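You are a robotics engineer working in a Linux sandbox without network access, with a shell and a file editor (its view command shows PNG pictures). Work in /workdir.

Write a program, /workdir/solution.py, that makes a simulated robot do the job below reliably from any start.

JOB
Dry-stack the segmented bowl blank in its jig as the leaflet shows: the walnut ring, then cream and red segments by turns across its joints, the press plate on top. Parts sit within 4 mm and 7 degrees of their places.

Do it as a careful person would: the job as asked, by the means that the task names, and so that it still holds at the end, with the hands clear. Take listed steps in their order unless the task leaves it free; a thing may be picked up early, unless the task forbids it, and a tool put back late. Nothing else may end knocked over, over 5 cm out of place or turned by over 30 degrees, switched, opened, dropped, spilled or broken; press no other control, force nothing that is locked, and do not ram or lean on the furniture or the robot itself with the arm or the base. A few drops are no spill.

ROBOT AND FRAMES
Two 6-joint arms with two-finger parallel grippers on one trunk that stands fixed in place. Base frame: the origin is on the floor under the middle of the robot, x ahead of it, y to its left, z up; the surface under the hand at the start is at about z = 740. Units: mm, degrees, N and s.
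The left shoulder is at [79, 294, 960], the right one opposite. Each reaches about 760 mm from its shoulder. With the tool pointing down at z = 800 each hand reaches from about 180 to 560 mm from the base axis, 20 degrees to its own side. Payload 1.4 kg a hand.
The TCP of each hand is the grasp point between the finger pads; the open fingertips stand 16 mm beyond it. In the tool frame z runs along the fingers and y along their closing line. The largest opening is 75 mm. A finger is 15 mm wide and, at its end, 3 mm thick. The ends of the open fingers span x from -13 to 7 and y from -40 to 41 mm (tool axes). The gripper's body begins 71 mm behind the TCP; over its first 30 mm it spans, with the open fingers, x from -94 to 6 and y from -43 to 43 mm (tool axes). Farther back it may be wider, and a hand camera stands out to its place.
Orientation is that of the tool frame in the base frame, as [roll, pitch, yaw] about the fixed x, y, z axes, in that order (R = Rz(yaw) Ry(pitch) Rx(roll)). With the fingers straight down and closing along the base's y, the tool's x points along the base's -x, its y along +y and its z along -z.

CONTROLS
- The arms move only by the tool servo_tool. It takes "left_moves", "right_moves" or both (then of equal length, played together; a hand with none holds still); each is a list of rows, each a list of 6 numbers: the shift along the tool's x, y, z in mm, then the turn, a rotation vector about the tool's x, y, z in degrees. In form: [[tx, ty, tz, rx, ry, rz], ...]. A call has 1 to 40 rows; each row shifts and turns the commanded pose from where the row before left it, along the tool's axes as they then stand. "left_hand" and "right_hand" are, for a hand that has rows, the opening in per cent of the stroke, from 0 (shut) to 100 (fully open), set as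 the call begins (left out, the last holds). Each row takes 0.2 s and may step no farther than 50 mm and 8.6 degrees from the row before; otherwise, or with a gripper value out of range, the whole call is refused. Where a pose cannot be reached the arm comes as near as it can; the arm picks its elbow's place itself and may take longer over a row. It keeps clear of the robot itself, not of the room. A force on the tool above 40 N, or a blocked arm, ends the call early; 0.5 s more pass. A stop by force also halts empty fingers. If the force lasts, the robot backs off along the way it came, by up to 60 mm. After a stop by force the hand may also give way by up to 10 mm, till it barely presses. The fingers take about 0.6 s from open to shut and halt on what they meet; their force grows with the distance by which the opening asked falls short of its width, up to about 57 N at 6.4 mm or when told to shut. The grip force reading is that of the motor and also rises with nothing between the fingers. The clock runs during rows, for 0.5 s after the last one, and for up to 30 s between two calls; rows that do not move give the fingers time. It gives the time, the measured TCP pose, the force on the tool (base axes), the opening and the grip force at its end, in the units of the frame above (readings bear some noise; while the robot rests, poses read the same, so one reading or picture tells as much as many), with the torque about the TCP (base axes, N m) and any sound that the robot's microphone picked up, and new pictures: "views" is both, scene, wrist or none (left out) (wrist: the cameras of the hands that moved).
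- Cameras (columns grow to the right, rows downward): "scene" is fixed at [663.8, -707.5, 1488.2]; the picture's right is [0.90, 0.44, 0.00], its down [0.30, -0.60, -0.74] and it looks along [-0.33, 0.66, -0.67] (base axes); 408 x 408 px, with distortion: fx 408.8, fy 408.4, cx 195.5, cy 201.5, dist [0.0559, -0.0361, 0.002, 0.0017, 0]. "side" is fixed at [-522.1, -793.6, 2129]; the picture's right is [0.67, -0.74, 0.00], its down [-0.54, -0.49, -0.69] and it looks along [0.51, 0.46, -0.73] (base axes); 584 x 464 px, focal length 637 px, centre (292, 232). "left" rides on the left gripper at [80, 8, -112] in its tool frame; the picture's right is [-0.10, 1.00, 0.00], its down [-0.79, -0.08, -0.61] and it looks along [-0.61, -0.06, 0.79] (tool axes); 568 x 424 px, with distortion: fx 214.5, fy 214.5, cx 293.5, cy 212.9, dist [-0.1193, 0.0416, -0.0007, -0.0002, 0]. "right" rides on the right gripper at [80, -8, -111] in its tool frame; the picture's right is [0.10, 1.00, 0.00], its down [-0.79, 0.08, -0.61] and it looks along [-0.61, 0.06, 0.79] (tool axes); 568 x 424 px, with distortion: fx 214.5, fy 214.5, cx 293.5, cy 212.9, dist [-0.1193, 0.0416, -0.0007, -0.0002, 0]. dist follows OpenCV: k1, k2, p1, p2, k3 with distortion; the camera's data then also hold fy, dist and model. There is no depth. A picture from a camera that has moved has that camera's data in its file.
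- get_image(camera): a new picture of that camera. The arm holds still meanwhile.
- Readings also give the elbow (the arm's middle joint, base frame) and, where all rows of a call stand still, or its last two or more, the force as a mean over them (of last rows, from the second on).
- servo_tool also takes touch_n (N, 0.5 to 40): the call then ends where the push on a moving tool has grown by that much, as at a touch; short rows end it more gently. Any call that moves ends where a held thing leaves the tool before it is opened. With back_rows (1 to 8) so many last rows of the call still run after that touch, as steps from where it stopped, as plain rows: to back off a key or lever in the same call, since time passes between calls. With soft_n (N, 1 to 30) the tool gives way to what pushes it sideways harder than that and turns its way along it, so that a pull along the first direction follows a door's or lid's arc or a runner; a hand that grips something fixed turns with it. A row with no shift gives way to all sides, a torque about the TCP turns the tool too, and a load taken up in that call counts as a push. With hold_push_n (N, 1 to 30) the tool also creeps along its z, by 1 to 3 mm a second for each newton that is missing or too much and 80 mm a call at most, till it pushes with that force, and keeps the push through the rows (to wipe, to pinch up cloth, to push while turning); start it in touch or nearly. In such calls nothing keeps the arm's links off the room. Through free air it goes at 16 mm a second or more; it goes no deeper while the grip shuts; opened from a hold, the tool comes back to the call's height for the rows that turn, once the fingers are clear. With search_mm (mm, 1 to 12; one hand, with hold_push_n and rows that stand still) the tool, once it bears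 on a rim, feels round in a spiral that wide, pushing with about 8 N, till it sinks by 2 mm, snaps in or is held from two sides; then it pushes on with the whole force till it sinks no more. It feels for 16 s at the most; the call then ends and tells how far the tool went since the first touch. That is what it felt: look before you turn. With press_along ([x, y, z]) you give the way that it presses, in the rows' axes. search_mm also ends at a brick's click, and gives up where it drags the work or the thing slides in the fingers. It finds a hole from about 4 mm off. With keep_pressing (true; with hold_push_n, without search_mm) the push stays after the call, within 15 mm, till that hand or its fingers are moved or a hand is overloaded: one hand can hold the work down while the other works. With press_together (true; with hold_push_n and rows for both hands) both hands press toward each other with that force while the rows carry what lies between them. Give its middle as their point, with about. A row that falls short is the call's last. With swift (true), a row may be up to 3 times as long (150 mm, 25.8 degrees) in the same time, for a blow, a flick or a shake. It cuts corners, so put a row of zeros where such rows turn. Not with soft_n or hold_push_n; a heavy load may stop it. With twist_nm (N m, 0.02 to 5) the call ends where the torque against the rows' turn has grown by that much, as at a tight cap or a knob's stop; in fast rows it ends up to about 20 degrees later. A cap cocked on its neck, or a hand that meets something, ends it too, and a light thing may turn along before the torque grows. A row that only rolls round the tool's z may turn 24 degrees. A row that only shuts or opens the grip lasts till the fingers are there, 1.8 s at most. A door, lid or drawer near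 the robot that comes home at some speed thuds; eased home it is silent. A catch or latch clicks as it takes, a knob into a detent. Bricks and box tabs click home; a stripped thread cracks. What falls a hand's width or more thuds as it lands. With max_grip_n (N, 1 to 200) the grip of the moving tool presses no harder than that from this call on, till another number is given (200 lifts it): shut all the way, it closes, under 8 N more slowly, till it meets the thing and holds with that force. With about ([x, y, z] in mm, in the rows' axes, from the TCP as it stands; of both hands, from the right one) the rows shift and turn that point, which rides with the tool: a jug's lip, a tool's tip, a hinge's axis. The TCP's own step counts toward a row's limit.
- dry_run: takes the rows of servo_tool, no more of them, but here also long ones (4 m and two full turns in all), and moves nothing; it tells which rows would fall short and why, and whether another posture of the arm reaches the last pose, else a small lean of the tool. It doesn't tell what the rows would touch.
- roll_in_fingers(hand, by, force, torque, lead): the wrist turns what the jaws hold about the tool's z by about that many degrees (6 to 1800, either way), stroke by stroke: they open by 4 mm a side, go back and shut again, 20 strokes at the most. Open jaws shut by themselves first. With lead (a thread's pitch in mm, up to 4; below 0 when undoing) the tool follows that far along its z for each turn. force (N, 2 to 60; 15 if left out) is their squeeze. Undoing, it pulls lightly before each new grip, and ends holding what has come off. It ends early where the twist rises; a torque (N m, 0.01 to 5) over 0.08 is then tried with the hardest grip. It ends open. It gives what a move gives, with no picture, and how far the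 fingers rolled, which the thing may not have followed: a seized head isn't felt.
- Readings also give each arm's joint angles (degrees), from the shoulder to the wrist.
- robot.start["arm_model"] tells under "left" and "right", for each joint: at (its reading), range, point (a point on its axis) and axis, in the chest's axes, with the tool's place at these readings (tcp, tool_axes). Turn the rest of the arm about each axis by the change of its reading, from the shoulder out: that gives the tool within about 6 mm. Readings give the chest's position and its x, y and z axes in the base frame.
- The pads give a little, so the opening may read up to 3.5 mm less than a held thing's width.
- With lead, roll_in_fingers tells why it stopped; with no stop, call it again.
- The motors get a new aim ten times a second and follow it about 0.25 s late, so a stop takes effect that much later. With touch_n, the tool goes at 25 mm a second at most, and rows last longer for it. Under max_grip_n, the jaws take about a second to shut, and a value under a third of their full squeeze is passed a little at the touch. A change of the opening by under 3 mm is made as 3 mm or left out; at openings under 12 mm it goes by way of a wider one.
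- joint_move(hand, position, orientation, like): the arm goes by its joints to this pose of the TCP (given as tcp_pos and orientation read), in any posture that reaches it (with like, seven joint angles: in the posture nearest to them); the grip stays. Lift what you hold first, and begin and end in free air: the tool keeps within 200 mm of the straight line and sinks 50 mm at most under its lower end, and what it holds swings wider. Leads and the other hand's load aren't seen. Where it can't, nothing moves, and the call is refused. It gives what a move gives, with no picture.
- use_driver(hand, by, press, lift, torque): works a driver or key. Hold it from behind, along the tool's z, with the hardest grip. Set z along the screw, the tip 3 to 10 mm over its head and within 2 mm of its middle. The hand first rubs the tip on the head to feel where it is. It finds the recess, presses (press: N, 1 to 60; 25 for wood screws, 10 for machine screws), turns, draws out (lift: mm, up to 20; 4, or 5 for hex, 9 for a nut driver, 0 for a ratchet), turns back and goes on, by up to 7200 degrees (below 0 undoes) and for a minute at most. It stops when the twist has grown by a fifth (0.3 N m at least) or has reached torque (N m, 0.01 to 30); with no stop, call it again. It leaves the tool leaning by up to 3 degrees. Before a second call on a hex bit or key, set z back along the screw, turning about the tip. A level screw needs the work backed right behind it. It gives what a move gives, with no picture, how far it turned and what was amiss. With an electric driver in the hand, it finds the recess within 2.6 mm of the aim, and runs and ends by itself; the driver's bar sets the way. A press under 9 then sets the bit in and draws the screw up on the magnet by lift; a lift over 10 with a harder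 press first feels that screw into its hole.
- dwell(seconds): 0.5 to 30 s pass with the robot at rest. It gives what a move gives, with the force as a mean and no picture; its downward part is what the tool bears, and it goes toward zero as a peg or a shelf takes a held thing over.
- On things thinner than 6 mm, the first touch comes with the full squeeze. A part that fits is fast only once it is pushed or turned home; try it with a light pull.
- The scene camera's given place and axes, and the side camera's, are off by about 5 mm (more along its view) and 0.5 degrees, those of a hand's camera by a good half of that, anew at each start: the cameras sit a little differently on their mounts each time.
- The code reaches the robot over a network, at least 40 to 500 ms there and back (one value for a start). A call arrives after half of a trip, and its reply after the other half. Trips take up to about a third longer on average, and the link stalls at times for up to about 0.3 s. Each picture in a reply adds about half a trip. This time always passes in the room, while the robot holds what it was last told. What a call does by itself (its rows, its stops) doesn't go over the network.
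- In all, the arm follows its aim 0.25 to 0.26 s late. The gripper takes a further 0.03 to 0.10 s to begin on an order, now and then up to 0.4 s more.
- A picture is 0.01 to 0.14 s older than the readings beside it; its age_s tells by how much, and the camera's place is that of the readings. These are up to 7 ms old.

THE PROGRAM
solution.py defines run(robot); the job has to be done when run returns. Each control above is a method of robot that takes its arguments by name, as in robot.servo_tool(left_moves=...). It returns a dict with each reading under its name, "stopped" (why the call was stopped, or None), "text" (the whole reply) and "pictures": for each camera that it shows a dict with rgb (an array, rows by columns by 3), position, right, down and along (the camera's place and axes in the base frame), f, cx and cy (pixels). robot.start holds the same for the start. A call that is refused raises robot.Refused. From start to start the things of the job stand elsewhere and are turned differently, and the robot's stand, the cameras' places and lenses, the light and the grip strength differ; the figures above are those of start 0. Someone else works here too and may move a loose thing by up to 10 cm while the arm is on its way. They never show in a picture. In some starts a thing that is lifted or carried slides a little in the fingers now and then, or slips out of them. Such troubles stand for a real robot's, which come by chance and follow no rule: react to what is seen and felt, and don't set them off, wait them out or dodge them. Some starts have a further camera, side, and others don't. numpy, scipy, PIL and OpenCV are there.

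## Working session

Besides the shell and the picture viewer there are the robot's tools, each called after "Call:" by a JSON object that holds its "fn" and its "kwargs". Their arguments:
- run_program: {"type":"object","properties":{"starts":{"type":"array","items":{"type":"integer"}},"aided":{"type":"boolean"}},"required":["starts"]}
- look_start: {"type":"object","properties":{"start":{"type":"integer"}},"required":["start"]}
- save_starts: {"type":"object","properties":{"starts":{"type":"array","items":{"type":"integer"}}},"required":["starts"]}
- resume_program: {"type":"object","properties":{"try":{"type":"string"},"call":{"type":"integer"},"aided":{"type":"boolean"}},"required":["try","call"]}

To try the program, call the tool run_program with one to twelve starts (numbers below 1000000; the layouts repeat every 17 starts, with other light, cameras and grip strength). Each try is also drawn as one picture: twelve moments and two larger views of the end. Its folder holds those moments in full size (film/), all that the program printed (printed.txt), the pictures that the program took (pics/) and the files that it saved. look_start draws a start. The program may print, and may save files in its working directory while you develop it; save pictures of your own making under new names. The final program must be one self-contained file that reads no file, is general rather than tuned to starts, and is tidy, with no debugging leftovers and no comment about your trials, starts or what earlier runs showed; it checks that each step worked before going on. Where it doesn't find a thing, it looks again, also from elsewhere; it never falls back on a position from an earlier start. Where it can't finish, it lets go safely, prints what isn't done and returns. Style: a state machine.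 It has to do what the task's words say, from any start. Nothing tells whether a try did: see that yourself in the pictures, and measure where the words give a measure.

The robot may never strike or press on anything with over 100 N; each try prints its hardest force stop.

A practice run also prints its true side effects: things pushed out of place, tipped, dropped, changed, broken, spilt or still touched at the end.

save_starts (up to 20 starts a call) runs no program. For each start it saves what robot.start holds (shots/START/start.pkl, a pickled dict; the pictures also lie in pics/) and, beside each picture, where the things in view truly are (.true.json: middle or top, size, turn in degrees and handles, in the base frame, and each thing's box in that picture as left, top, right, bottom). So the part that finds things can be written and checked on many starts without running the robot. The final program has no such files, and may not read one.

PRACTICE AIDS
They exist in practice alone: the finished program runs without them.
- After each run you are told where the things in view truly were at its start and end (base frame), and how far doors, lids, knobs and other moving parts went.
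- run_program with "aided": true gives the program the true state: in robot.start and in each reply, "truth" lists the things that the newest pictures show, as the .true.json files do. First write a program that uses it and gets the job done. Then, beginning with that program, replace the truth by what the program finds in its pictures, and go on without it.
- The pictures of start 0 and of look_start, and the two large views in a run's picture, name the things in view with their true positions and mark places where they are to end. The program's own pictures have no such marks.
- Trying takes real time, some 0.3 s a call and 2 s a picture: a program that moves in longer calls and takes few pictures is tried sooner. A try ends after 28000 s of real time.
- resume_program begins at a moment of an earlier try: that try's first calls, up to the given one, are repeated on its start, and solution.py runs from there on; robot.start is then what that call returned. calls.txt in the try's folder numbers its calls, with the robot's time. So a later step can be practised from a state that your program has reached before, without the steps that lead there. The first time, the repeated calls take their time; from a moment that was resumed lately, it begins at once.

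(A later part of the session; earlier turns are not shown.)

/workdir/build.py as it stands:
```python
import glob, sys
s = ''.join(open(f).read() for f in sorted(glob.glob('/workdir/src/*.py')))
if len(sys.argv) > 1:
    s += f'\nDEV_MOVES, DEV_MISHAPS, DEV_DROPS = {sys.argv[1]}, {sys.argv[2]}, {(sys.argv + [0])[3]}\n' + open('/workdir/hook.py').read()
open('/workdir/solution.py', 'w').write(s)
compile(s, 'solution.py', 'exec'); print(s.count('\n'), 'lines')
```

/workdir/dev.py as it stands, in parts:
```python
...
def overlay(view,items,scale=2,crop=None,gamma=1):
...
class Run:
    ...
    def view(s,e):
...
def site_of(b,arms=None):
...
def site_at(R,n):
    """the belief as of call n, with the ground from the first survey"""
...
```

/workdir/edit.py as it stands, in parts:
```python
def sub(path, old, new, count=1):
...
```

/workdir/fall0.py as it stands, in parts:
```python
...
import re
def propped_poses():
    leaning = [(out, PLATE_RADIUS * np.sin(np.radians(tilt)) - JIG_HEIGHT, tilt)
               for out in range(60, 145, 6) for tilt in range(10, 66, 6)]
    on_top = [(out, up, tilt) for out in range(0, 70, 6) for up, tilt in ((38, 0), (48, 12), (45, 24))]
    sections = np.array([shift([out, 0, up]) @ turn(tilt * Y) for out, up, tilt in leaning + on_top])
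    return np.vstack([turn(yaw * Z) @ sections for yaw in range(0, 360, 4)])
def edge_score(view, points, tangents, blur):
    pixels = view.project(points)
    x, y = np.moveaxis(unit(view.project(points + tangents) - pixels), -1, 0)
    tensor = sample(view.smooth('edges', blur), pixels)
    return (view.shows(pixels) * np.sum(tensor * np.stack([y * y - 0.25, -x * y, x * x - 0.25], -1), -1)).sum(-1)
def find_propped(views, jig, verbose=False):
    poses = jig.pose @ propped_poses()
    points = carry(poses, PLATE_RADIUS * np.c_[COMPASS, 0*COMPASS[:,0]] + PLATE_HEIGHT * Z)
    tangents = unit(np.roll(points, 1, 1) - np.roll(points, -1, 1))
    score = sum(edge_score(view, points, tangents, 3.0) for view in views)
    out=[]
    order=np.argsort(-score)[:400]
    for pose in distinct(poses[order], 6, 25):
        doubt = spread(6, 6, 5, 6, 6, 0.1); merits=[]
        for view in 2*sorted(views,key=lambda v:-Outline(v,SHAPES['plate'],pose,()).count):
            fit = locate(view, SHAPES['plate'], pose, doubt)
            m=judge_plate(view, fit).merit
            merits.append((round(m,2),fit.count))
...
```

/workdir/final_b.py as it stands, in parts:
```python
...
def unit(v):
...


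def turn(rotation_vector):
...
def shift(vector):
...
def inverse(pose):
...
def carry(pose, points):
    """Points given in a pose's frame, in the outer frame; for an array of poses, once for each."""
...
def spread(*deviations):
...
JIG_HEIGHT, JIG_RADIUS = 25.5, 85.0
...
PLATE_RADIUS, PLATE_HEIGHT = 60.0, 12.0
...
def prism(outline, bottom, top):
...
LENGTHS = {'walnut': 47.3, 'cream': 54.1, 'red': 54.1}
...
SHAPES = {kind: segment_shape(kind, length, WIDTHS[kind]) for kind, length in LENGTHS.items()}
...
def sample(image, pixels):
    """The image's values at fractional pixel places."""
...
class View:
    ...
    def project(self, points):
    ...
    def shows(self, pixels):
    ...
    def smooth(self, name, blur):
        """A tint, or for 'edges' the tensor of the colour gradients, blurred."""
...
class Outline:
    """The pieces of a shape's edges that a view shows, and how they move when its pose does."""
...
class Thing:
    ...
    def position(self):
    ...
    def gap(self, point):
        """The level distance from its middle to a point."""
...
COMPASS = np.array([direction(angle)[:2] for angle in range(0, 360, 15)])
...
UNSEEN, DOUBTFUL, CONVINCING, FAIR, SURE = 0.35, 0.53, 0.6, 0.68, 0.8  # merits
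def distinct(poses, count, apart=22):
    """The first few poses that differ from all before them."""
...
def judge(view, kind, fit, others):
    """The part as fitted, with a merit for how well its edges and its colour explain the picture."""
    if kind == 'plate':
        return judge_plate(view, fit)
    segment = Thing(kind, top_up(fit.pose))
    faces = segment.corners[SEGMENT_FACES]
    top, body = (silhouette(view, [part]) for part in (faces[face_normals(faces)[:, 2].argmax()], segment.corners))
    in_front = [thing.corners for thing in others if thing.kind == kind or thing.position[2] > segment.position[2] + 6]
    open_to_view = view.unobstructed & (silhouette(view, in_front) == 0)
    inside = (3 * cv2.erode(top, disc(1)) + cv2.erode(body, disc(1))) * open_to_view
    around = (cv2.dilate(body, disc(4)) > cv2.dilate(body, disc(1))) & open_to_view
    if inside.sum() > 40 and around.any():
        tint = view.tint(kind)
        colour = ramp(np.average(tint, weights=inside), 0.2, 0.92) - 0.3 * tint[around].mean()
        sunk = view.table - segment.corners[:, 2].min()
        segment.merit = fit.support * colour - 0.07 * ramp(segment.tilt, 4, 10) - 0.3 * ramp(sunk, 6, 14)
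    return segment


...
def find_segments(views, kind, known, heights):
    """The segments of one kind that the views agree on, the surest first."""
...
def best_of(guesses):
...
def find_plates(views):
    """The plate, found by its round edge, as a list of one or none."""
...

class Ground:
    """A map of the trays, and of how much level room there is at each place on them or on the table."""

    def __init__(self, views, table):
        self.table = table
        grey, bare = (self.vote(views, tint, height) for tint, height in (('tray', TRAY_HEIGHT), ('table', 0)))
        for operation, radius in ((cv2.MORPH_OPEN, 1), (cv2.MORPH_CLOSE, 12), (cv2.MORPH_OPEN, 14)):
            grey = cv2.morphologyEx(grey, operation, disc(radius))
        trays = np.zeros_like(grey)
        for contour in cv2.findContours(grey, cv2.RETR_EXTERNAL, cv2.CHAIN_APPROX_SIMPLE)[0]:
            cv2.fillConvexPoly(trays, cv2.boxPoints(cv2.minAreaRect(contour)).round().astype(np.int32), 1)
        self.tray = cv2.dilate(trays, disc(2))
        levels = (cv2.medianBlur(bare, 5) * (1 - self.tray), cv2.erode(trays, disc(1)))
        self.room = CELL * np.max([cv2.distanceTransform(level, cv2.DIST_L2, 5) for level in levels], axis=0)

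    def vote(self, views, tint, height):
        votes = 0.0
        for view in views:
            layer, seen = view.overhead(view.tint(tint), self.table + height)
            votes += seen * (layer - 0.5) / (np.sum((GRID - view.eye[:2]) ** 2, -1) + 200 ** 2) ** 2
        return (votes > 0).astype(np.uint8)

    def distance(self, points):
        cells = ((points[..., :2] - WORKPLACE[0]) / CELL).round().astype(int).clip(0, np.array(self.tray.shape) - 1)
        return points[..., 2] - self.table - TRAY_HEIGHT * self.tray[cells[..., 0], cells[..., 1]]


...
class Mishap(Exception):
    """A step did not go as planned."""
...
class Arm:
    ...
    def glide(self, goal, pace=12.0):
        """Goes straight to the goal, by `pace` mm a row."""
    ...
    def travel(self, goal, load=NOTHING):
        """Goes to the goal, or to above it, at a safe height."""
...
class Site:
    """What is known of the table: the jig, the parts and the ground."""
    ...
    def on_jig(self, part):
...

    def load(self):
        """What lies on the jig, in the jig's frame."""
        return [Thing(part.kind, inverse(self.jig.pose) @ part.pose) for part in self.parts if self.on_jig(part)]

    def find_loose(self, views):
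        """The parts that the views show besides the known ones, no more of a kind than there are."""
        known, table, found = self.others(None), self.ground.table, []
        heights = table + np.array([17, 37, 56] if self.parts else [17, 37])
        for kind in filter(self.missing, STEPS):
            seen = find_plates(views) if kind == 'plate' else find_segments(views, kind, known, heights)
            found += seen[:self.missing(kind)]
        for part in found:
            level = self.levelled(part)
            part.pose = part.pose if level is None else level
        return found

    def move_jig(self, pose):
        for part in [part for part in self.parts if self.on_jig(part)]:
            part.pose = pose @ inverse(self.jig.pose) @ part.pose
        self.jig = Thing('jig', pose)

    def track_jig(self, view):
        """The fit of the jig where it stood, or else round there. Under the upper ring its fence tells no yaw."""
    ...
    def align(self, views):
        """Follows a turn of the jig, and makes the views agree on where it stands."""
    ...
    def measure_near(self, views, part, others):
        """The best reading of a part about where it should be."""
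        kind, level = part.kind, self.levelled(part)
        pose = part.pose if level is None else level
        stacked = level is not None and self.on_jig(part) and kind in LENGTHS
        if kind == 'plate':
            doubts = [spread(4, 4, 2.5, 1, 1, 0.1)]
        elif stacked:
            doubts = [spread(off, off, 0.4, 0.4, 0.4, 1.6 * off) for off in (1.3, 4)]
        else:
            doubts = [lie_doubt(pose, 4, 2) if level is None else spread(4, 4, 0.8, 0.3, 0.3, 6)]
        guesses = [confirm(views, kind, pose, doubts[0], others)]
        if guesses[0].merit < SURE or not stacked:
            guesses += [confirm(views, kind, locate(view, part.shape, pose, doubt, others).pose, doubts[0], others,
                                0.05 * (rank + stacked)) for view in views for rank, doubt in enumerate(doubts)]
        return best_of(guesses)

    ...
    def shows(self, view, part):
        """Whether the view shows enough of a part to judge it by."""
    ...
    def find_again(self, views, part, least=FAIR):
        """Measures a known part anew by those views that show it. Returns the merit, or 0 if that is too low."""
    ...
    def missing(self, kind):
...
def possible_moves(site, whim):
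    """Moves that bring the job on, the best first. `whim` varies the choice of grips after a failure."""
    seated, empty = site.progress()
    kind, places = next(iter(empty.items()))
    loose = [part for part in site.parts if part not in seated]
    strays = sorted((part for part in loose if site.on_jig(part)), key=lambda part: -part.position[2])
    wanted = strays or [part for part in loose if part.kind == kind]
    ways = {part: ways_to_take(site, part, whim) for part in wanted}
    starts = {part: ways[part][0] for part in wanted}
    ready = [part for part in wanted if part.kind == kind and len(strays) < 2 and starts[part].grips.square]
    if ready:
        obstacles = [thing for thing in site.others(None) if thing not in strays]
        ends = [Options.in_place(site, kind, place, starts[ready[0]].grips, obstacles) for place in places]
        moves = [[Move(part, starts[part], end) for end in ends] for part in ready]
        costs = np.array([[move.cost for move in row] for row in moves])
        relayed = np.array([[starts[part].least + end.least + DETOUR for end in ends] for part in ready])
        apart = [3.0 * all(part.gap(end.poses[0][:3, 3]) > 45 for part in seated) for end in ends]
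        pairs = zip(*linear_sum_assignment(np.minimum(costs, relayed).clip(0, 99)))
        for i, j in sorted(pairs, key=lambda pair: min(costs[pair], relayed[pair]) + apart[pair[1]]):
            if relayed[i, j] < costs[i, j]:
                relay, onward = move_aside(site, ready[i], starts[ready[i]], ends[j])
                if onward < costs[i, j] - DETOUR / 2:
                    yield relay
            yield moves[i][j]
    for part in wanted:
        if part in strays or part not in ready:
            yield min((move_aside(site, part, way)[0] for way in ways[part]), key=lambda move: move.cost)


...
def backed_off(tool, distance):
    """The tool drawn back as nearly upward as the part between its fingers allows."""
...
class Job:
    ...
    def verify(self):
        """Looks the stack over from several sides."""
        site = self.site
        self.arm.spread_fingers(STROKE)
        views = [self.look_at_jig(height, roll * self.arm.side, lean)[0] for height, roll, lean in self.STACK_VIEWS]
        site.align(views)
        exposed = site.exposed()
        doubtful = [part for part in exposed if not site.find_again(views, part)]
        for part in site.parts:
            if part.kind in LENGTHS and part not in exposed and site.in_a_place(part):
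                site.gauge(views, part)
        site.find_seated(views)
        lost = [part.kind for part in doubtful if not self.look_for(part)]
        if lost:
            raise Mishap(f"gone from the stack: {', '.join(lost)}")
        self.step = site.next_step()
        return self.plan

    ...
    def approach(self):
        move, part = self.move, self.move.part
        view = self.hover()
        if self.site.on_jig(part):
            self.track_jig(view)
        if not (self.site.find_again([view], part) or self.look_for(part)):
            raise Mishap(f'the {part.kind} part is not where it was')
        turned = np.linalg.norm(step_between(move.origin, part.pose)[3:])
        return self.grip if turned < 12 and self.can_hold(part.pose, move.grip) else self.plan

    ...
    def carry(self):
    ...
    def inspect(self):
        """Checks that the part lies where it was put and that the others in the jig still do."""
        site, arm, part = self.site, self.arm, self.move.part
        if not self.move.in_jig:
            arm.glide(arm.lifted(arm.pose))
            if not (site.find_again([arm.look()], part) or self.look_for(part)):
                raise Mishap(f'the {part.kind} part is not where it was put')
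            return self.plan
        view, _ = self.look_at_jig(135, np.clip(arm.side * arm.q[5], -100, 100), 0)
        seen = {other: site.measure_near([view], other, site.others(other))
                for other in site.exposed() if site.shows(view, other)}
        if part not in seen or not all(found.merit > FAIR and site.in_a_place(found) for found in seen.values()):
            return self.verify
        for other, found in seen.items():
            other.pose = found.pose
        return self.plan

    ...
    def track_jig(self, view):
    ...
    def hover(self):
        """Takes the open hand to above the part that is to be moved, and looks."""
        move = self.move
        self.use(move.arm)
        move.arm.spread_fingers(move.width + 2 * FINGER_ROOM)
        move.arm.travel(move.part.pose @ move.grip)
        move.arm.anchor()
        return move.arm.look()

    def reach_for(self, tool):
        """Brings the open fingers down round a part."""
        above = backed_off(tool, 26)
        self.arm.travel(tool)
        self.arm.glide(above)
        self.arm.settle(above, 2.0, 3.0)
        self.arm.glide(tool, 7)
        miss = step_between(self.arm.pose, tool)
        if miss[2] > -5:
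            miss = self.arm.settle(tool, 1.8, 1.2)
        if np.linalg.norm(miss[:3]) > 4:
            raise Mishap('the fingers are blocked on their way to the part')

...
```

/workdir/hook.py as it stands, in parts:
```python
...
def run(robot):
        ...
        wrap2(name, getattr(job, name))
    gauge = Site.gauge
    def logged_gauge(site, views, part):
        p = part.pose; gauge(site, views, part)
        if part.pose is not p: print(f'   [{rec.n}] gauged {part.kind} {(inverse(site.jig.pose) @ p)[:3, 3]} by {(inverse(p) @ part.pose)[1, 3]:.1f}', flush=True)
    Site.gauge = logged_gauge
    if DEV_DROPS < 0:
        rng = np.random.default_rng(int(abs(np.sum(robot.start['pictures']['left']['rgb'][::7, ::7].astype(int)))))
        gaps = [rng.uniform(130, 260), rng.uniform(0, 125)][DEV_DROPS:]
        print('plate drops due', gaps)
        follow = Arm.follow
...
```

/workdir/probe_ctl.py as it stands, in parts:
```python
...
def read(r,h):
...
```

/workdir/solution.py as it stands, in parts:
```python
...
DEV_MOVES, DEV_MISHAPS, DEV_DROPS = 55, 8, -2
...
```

View /workdir/v/a.png

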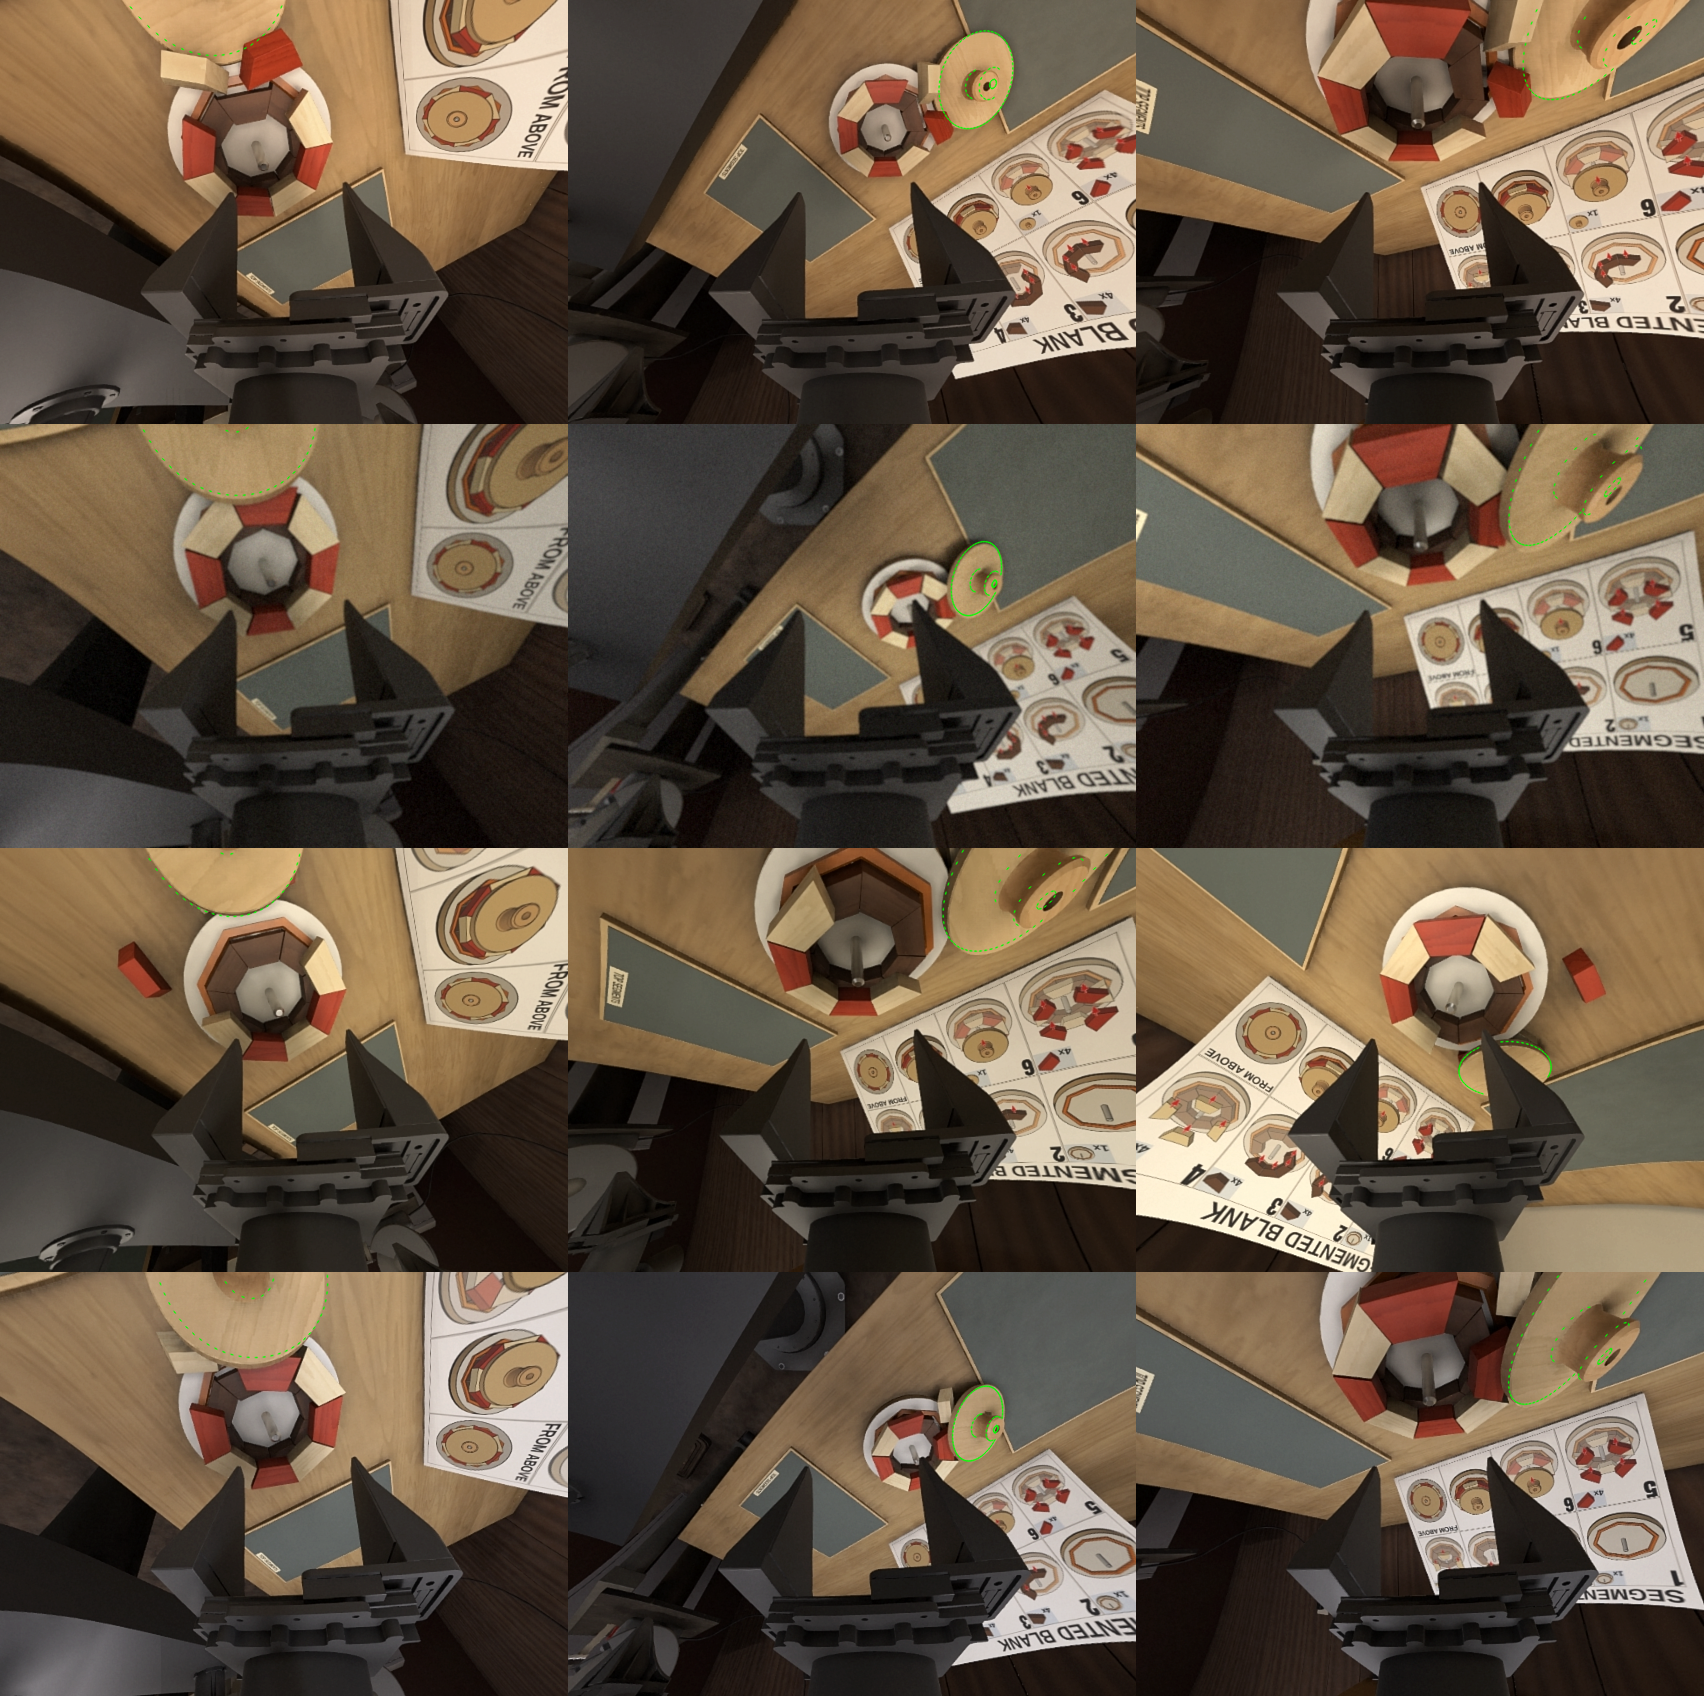

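```bash
cd /workdir && python - <<'E'
from edit import *
sub(F, '''class Ground:
''', '''def propped_poses():
    """In the jig's frame, the poses of a plate that leans on the stack or has come down on top of it."""
    leaning = [(out, PLATE_RADIUS * np.sin(np.radians(tilt)) - JIG_HEIGHT, tilt)
               for out in range(60, 145, 6) for tilt in range(10, 60, 6)]
    on_top = [(out, up, tilt) for out in range(0, 70, 6) for up, tilt in ((38, 0), (48, 12), (45, 24))]
    sections = np.array([shift([out, 0, up]) @ turn(tilt * Y) for out, up, tilt in leaning + on_top])
    return np.vstack([turn(yaw * Z) @ sections for yaw in range(0, 360, 4)])


def plate_scores(view, poses):
    """For each pose of the plate, how much the picture shows a round edge there with plain wood inside it."""
    edge, face = (view.project(carry(poses, prism(radius * COMPASS, 0, PLATE_HEIGHT)[len(COMPASS):]))
                  for radius in (PLATE_RADIUS, PLATE_RADIUS - 10))
    x, y = np.moveaxis(unit(np.roll(edge, 1, 1) - np.roll(edge, -1, 1)), -1, 0)
    round_edge = np.sum(sample(view.smooth('edges', 3.0), edge) * np.dstack([y * y - 0.25, -x * y, x * x - 0.25]), -1)
    wood = np.maximum(view.smooth('plate', 1.6), view.smooth('table', 1.6))
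    plain_wood = sample(0.5 * (wood - 0.7) - view.smooth('edges', 1.6) @ np.float32([1, 0, 1]), face)
    facing = np.sum(unit(view.eye - poses[:, :3, 3]) * poses[:, :3, 2], -1) > 0.1
    return facing * np.mean(round_edge * view.shows(edge) + plain_wood * view.shows(face), -1)


class Ground:
''')
sub(P, '''            seen = find_plates(views) if kind == 'plate' else find_segments(views, kind, known, heights)
''', '''            if kind == 'plate':
                seen = self.find_fallen_plate(views) or find_plates(views)
            else:
                seen = find_segments(views, kind, known, heights)
''')
sub(P, '''    def move_jig(self, pose):
''', '''    def find_fallen_plate(self, views):
        """The missing plate if it lies on or against the stack, as a list of one or none."""
        if not (self.load() and self.missing('plate')):
            return []
        poses, guesses = self.jig.pose @ propped_poses(), []
        scores = sum(plate_scores(view, poses) for view in views)
        for pose in distinct(poses[np.argsort(-scores)[:400]], 3):
            showing = [view for view in views if Outline(view, SHAPES['plate'], pose, ()).count > 35]
            showing.sort(key=lambda view: np.linalg.norm(view.eye - pose[:3, 3]))
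            if len(showing) > 1:
                guesses.append(self.measure_near(showing[:4], Thing('plate', pose), ()))
        return [best_of(guesses)] if any(guess.merit > CONVINCING for guess in guesses) else []

    def move_jig(self, pose):
''')
sub(P, '''            doubts = [spread(4, 4, 2.5, 1, 1, 0.1)]
''', '''            doubts = [spread(5, 5, 5, 5, 5, 0.1) if level is None else spread(4, 4, 2.5, 1, 1, 0.1)]
''')
E
cat > fall2.py <<'E'
from dev import *
import re
ims=[]
orig=Site.measure_near
def mn(s,views,part,others):
    g=orig(s,views,part,others); print('      ',len(views),(inverse(s.jig.pose)@part.pose)[:3,3],'->',(inverse(s.jig.pose)@g.pose)[:3,3],round(g.tilt),round(g.merit,2)); return g
Site.measure_near=mn
for r in ['3','5','6','8','9','12','15','114']:
    R=Run('032_start'+r); S0=site_at(R,300)
    for k,n in enumerate(map(int,re.findall(r'\[(\d+)\] DROPPED',open(f'runs/032_start{r}/printed.txt').read()))):
        vv=[v for v in R.views if v['state']=='verify' and v['n']>n][:3]
        views=[R.view(v) for v in vv]; S=site_of(vv[2]['before'],S0.arms); S.ground=S0.ground; S.align(views)
        print(r,n); t0=time.time(); f=S.find_fallen_plate(views); print('   found',[(p.position,round(p.tilt),round(p.merit,2)) for p in f],round(time.time()-t0,1))
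        if k: ims+=[overlay(v,[(p.shape,p.pose) for p in f],1) for v in views]
rows=[np.hstack(ims[i:i+3]) for i in range(0,len(ims),3)]
cv2.imwrite('v/a.png',np.vstack(rows[:4])); cv2.imwrite('v/b.png',np.vstack(rows[4:]))
E
python fall2.py
```

```text
3 735
       2 [-132.65   38.04    8.05] -> [-132.38   38.12    9.87] 33 0.35
       2 [-104.14   46.37    8.05] -> [-104.72   45.56   10.23] 33 0.35
       2 [-130.72   18.37   -8.96] -> [-130.76   16.66  -10.22] 17 0.35
   found [] 0.6
3 781
       2 [ -4.82 137.92  -8.96] -> [ -5.56 135.32  -9.51] 8 0.83
       2 [-99.27 -95.86 -15.08] -> [-98.61 -95.67 -15.48] 11 0.35
       2 [-111.25  -59.15    8.05] -> [-114.84  -60.11    9.07] 31 0.35
   found [(array([377.89, 266.86, 756.76]), 8, np.float64(0.83))] 0.6
5 741
       3 [ 96.68 -60.41   2.67] -> [102.88 -62.72   6.13] 18 0.36
       3 [112.89 -15.87   2.67] -> [113.25 -16.1    3.22] 28 0.35
       3 [107.12 -38.99   2.67] -> [106.82 -37.49   4.8 ] 26 0.35
   found [] 0.9
5 787
       2 [ 27.58 110.61   2.67] -> [ 27.93 108.91   9.57] 28 0.88
       2 [104.14 -46.37   2.67] -> [107.56 -50.38   4.48] 19 0.39
   found [(array([458.15, 230.55, 776.28]), 28, np.float64(0.88))] 0.4
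6 686
       3 [ 95.85 -34.89   8.05] -> [ 96.2  -35.63   7.44] 36 0.41
       2 [ 78.93 -28.73  17.66] -> [ 78.11 -25.3   21.26] 44 0.35
       2 [ 53.94 133.51 -15.08] -> [ 54.91 134.06 -15.41] 12 0.35
   found [] 0.7
6 733
       2 [ -4.61 131.92 -15.08] -> [ -3.38 133.67 -13.01] 13 1.0
       2 [ 95.85 -34.89   8.05] -> [ 96.43 -33.73  10.17] 32 0.35
       2 [-135.32   49.25   17.66] -> [-134.     50.48   20.45] 45 0.35
   found [(array([391.  , 235.33, 752.45]), 13, np.float64(1.0))] 0.6
8 764
       3 [ 87.33 -73.28   2.67] -> [ 91.43 -77.53   7.8 ] 31 0.44
       3 [109.58 -31.42   2.67] -> [117.16 -29.33  14.04] 36 0.49
       3 [100.66 -53.52   2.67] -> [ 93.1  -51.22   5.97] 27 0.38
   found [] 0.7
8 811
       3 [ 33.37 102.71   2.67] -> [ 27.9  102.8   10.84] 28 0.92
       3 [ 92.23 -67.01   2.67] -> [ 87.94 -69.1    4.12] 28 0.38
       2 [109.58 -31.42   2.67] -> [125.33 -29.01  13.56] 28 0.49
   found [(array([457.2 , 224.11, 776.56]), 28, np.float64(0.92))] 0.7
9 773
       3 [113.72   7.95   2.67] -> [113.17   6.15   5.05] 25 0.35
       3 [115.11  51.25  -3.02] -> [113.84  49.76  -3.3 ] 20 0.35
       3 [123.25  26.2   -3.02] -> [125.98  26.29  -4.92] 20 0.35
   found [] 0.7
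9 820
       3 [-0.  0. 38.] -> [ 0.   -0.44 34.95] 0 0.84
       3 [-0.  0. 38.] -> [ 0.01 -0.46 34.92] 0 0.85
       3 [-0.  0. 38.] -> [ 0.   -0.44 34.95] 0 0.84
   found [(array([316.83, 141.37, 801.79]), 0, np.float64(0.85))] 0.8
12 701
       3 [107.12 -38.99   2.67] -> [104.77 -34.1   10.31] 22 0.37
       3 [112.89 -15.87   2.67] -> [109.75 -19.85  11.63] 20 0.36
       3 [132.65 -38.04   2.67] -> [130.33 -36.78   5.72] 31 0.4
   found [] 0.8
12 748
       3 [ 19.8  112.27 -15.08] -> [ 15.86 112.76  -8.33] 18 0.97
       2 [ 11.29 107.41   2.67] -> [ 15.85 113.01  -8.52] 18 0.96
       2 [110.31  92.56   2.67] -> [109.96  92.62   3.74] 29 0.35
   found [(array([337.77, 209.37, 757.6 ]), 18, np.float64(0.97))] 0.7
15 754
       3 [ 11.29 107.41  -8.96] -> [  9.88 109.93  -8.12] 17 0.94
       3 [111.51 -23.7    2.67] -> [114.91 -29.3   -5.41] 28 0.38
       3 [  3.56 101.94   8.05] -> [  9.85 109.95  -8.16] 17 0.94
   found [(array([359.04, 206.82, 755.92]), 17, np.float64(0.94))] 0.7
114 691
       3 [107.12 -38.99   2.67] -> [114.6  -37.55  11.98] 35 0.36
       3 [112.89 -15.87   2.67] -> [111.43 -15.08   3.69] 27 0.35
       3 [132.65 -38.04   2.67] -> [132.94 -34.83   1.21] 36 0.39
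   found [] 0.8
114 738
       3 [23.22 93.15  8.05] -> [21.89 94.64  4.35] 32 0.88
       3 [109.58 -31.42   2.67] -> [108.27 -31.75   9.42] 21 0.36
       3 [130.72 -18.37  -3.02] -> [130.83 -17.2   -2.43] 23 0.35
   found [(array([344.59, 188.77, 771.46]), 32, np.float64(0.88))] 0.7
```

```bash
cd /workdir && python - <<'E'
from edit import *
sub(P, "if any(guess.merit > CONVINCING for guess in guesses) else []", "if any(guess.merit > FAIR for guess in guesses) else []")
sub(P, '''    def load(self):
''', '''    def astray(self, part):
        """Whether a part that is not seated has to be cleared away: the plate even if it only leans on the jig."""
        return self.on_jig(part) or part.kind == 'plate' and self.jig.gap(part.position) < JIG_RADIUS + PLATE_RADIUS

    def load(self):
''')
sub(P, '''    strays = sorted((part for part in loose if site.on_jig(part)), key=lambda part: -part.position[2])
''', '''    strays = sorted(filter(site.astray, loose), key=lambda part: (part.kind != 'plate', -part.position[2]))
    in_plain_view = len(strays) < 2 and all(part.kind != 'plate' for part in strays)
''')
sub(P, "if part.kind == kind and len(strays) < 2 and starts[part].grips.square]", "if part.kind == kind and in_plain_view and starts[part].grips.square]")
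sub(J, '''        site.align(views)
''', '''        site.align(views)
        site.parts += site.find_fallen_plate(views)
''')
sub(J, '''        if self.site.on_jig(part):
            self.track_jig(view)
        if not (self.site.find_again([view], part)''', '''        if self.site.on_jig(part) and part.kind in LENGTHS:
            self.track_jig(view)
        if not (self.site.find_again([view], part)''')
sub(J, '''                if self.site.on_jig(part):
                    self.track_jig(view)
                merit = self.site.find_again([view], part, max(merit, DOUBTFUL)) or merit
''', '''                if not self.site.on_jig(part) or self.site.track_jig(view):
                    merit = self.site.find_again([view], part, max(merit, DOUBTFUL)) or merit
''')
sub(J, '''                raise Mishap(f'the {part.kind} part is not where it was put')
            return self.plan
''', '''                raise Mishap(f'the {part.kind} part is not where it was put')
            from_the_stack = site.jig.gap(self.move.origin[:3, 3]) < JIG_RADIUS + part.shape.radius
            return self.verify if from_the_stack else self.plan
''')
sub(J, "        move.arm.travel(move.part.pose @ move.grip)\n", "        move.arm.travel(backed_off(move.part.pose @ move.grip, 26))\n")
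sub(J, '''        self.arm.travel(tool)
        self.arm.glide(above)
''', '''        self.arm.travel(above)
        self.arm.glide(above)
''')
E
diff <(cat src_030/*.py) <(cat src/*.py) | head -150; grep -n "" runs/032_start5/calls.txt | sed -n '780,795p' | cut -c1-200
```

```text
874a875,895
> def propped_poses():
>     """In the jig's frame, the poses of a plate that leans on the stack or has come down on top of it."""
>     leaning = [(out, PLATE_RADIUS * np.sin(np.radians(tilt)) - JIG_HEIGHT, tilt)
>                for out in range(60, 145, 6) for tilt in range(10, 60, 6)]
>     on_top = [(out, up, tilt) for out in range(0, 70, 6) for up, tilt in ((38, 0), (48, 12), (45, 24))]
>     sections = np.array([shift([out, 0, up]) @ turn(tilt * Y) for out, up, tilt in leaning + on_top])
>     return np.vstack([turn(yaw * Z) @ sections for yaw in range(0, 360, 4)])
> 
> 
> def plate_scores(view, poses):
>     """For each pose of the plate, how much the picture shows a round edge there with plain wood inside it."""
>     edge, face = (view.project(carry(poses, prism(radius * COMPASS, 0, PLATE_HEIGHT)[len(COMPASS):]))
>                   for radius in (PLATE_RADIUS, PLATE_RADIUS - 10))
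>     x, y = np.moveaxis(unit(np.roll(edge, 1, 1) - np.roll(edge, -1, 1)), -1, 0)
>     round_edge = np.sum(sample(view.smooth('edges', 3.0), edge) * np.dstack([y * y - 0.25, -x * y, x * x - 0.25]), -1)
>     wood = np.maximum(view.smooth('plate', 1.6), view.smooth('table', 1.6))
>     plain_wood = sample(0.5 * (wood - 0.7) - view.smooth('edges', 1.6) @ np.float32([1, 0, 1]), face)
>     facing = np.sum(unit(view.eye - poses[:, :3, 3]) * poses[:, :3, 2], -1) > 0.1
>     return facing * np.mean(round_edge * view.shows(edge) + plain_wood * view.shows(face), -1)
> 
> 
1377a1399,1402
>     def astray(self, part):
>         """Whether a part that is not seated has to be cleared away: the plate even if it only leans on the jig."""
>         return self.on_jig(part) or part.kind == 'plate' and self.jig.gap(part.position) < JIG_RADIUS + PLATE_RADIUS
> 
1387c1412,1415
<             seen = find_plates(views) if kind == 'plate' else find_segments(views, kind, known, heights)
---
>             if kind == 'plate':
>                 seen = self.find_fallen_plate(views) or find_plates(views)
>             else:
>                 seen = find_segments(views, kind, known, heights)
1393a1422,1434
>     def find_fallen_plate(self, views):
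>         """The missing plate if it lies on or against the stack, as a list of one or none."""
>         if not (self.load() and self.missing('plate')):
>             return []
>         poses, guesses = self.jig.pose @ propped_poses(), []
>         scores = sum(plate_scores(view, poses) for view in views)
>         for pose in distinct(poses[np.argsort(-scores)[:400]], 3):
>             showing = [view for view in views if Outline(view, SHAPES['plate'], pose, ()).count > 35]
>             showing.sort(key=lambda view: np.linalg.norm(view.eye - pose[:3, 3]))
>             if len(showing) > 1:
>                 guesses.append(self.measure_near(showing[:4], Thing('plate', pose), ()))
>         return [best_of(guesses)] if any(guess.merit > FAIR for guess in guesses) else []
> 
1439c1480
<             doubts = [spread(4, 4, 2.5, 1, 1, 0.1)]
---
>             doubts = [spread(5, 5, 5, 5, 5, 0.1) if level is None else spread(4, 4, 2.5, 1, 1, 0.1)]
1684c1725,1726
<     strays = sorted((part for part in loose if site.on_jig(part)), key=lambda part: -part.position[2])
---
>     strays = sorted(filter(site.astray, loose), key=lambda part: (part.kind != 'plate', -part.position[2]))
>     in_plain_view = len(strays) < 2 and all(part.kind != 'plate' for part in strays)
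1688c1730
<     ready = [part for part in wanted if part.kind == kind and len(strays) < 2 and starts[part].grips.square]
---
>     ready = [part for part in wanted if part.kind == kind and in_plain_view and starts[part].grips.square]
1820a1863
>         site.parts += site.find_fallen_plate(views)
1852c1895
<         if self.site.on_jig(part):
---
>         if self.site.on_jig(part) and part.kind in LENGTHS:
1922c1965,1966
<             return self.plan
---
>             from_the_stack = site.jig.gap(self.move.origin[:3, 3]) < JIG_RADIUS + part.shape.radius
>             return self.verify if from_the_stack else self.plan
1992,1994c2036,2037
<                 if self.site.on_jig(part):
<                     self.track_jig(view)
<                 merit = self.site.find_again([view], part, max(merit, DOUBTFUL)) or merit
---
>                 if not self.site.on_jig(part) or self.site.track_jig(view):
>                     merit = self.site.find_again([view], part, max(merit, DOUBTFUL)) or merit
2015c2058
<         move.arm.travel(move.part.pose @ move.grip)
---
>         move.arm.travel(backed_off(move.part.pose @ move.grip, 26))
2022c2065
<         self.arm.travel(tool)
---
>         self.arm.travel(above)
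780:780 1537.9 s servo_tool
781:781 1540.0 s servo_tool
782:782 1542.5 s servo_tool
783:783 1544.5 s servo_tool
784:784 1546.8 s servo_tool
785:785 1551.1 s servo_tool
786:786 1552.6 s servo_tool
787:787 1555.1 s servo_tool
788:788 1557.0 s servo_tool
789:789 1558.8 s servo_tool
790:790 1566.2 s servo_tool
791:791 1566.3 s get_image
792:792 1571.3 s servo_tool
793:793 1571.4 s get_image
794:794 1575.4 s servo_tool
795:795 1575.5 s get_image
```

```bash
cd /workdir && python - <<'E'
from edit import *
sub('/workdir/hook.py', "gaps = [rng.uniform(130, 260), rng.uniform(0, 125)][DEV_DROPS:]", "gaps = [rng.uniform(130, 260), rng.uniform(0, 125)][DEV_DROPS:] if DEV_DROPS > -3 else [[rng.uniform(50, 140), rng.uniform(5, 40)][k] for k in rng.permutation(2)]")
E
cp -r src src_033 && python build.py 60 16 -3
```

```text
2297 lines
```

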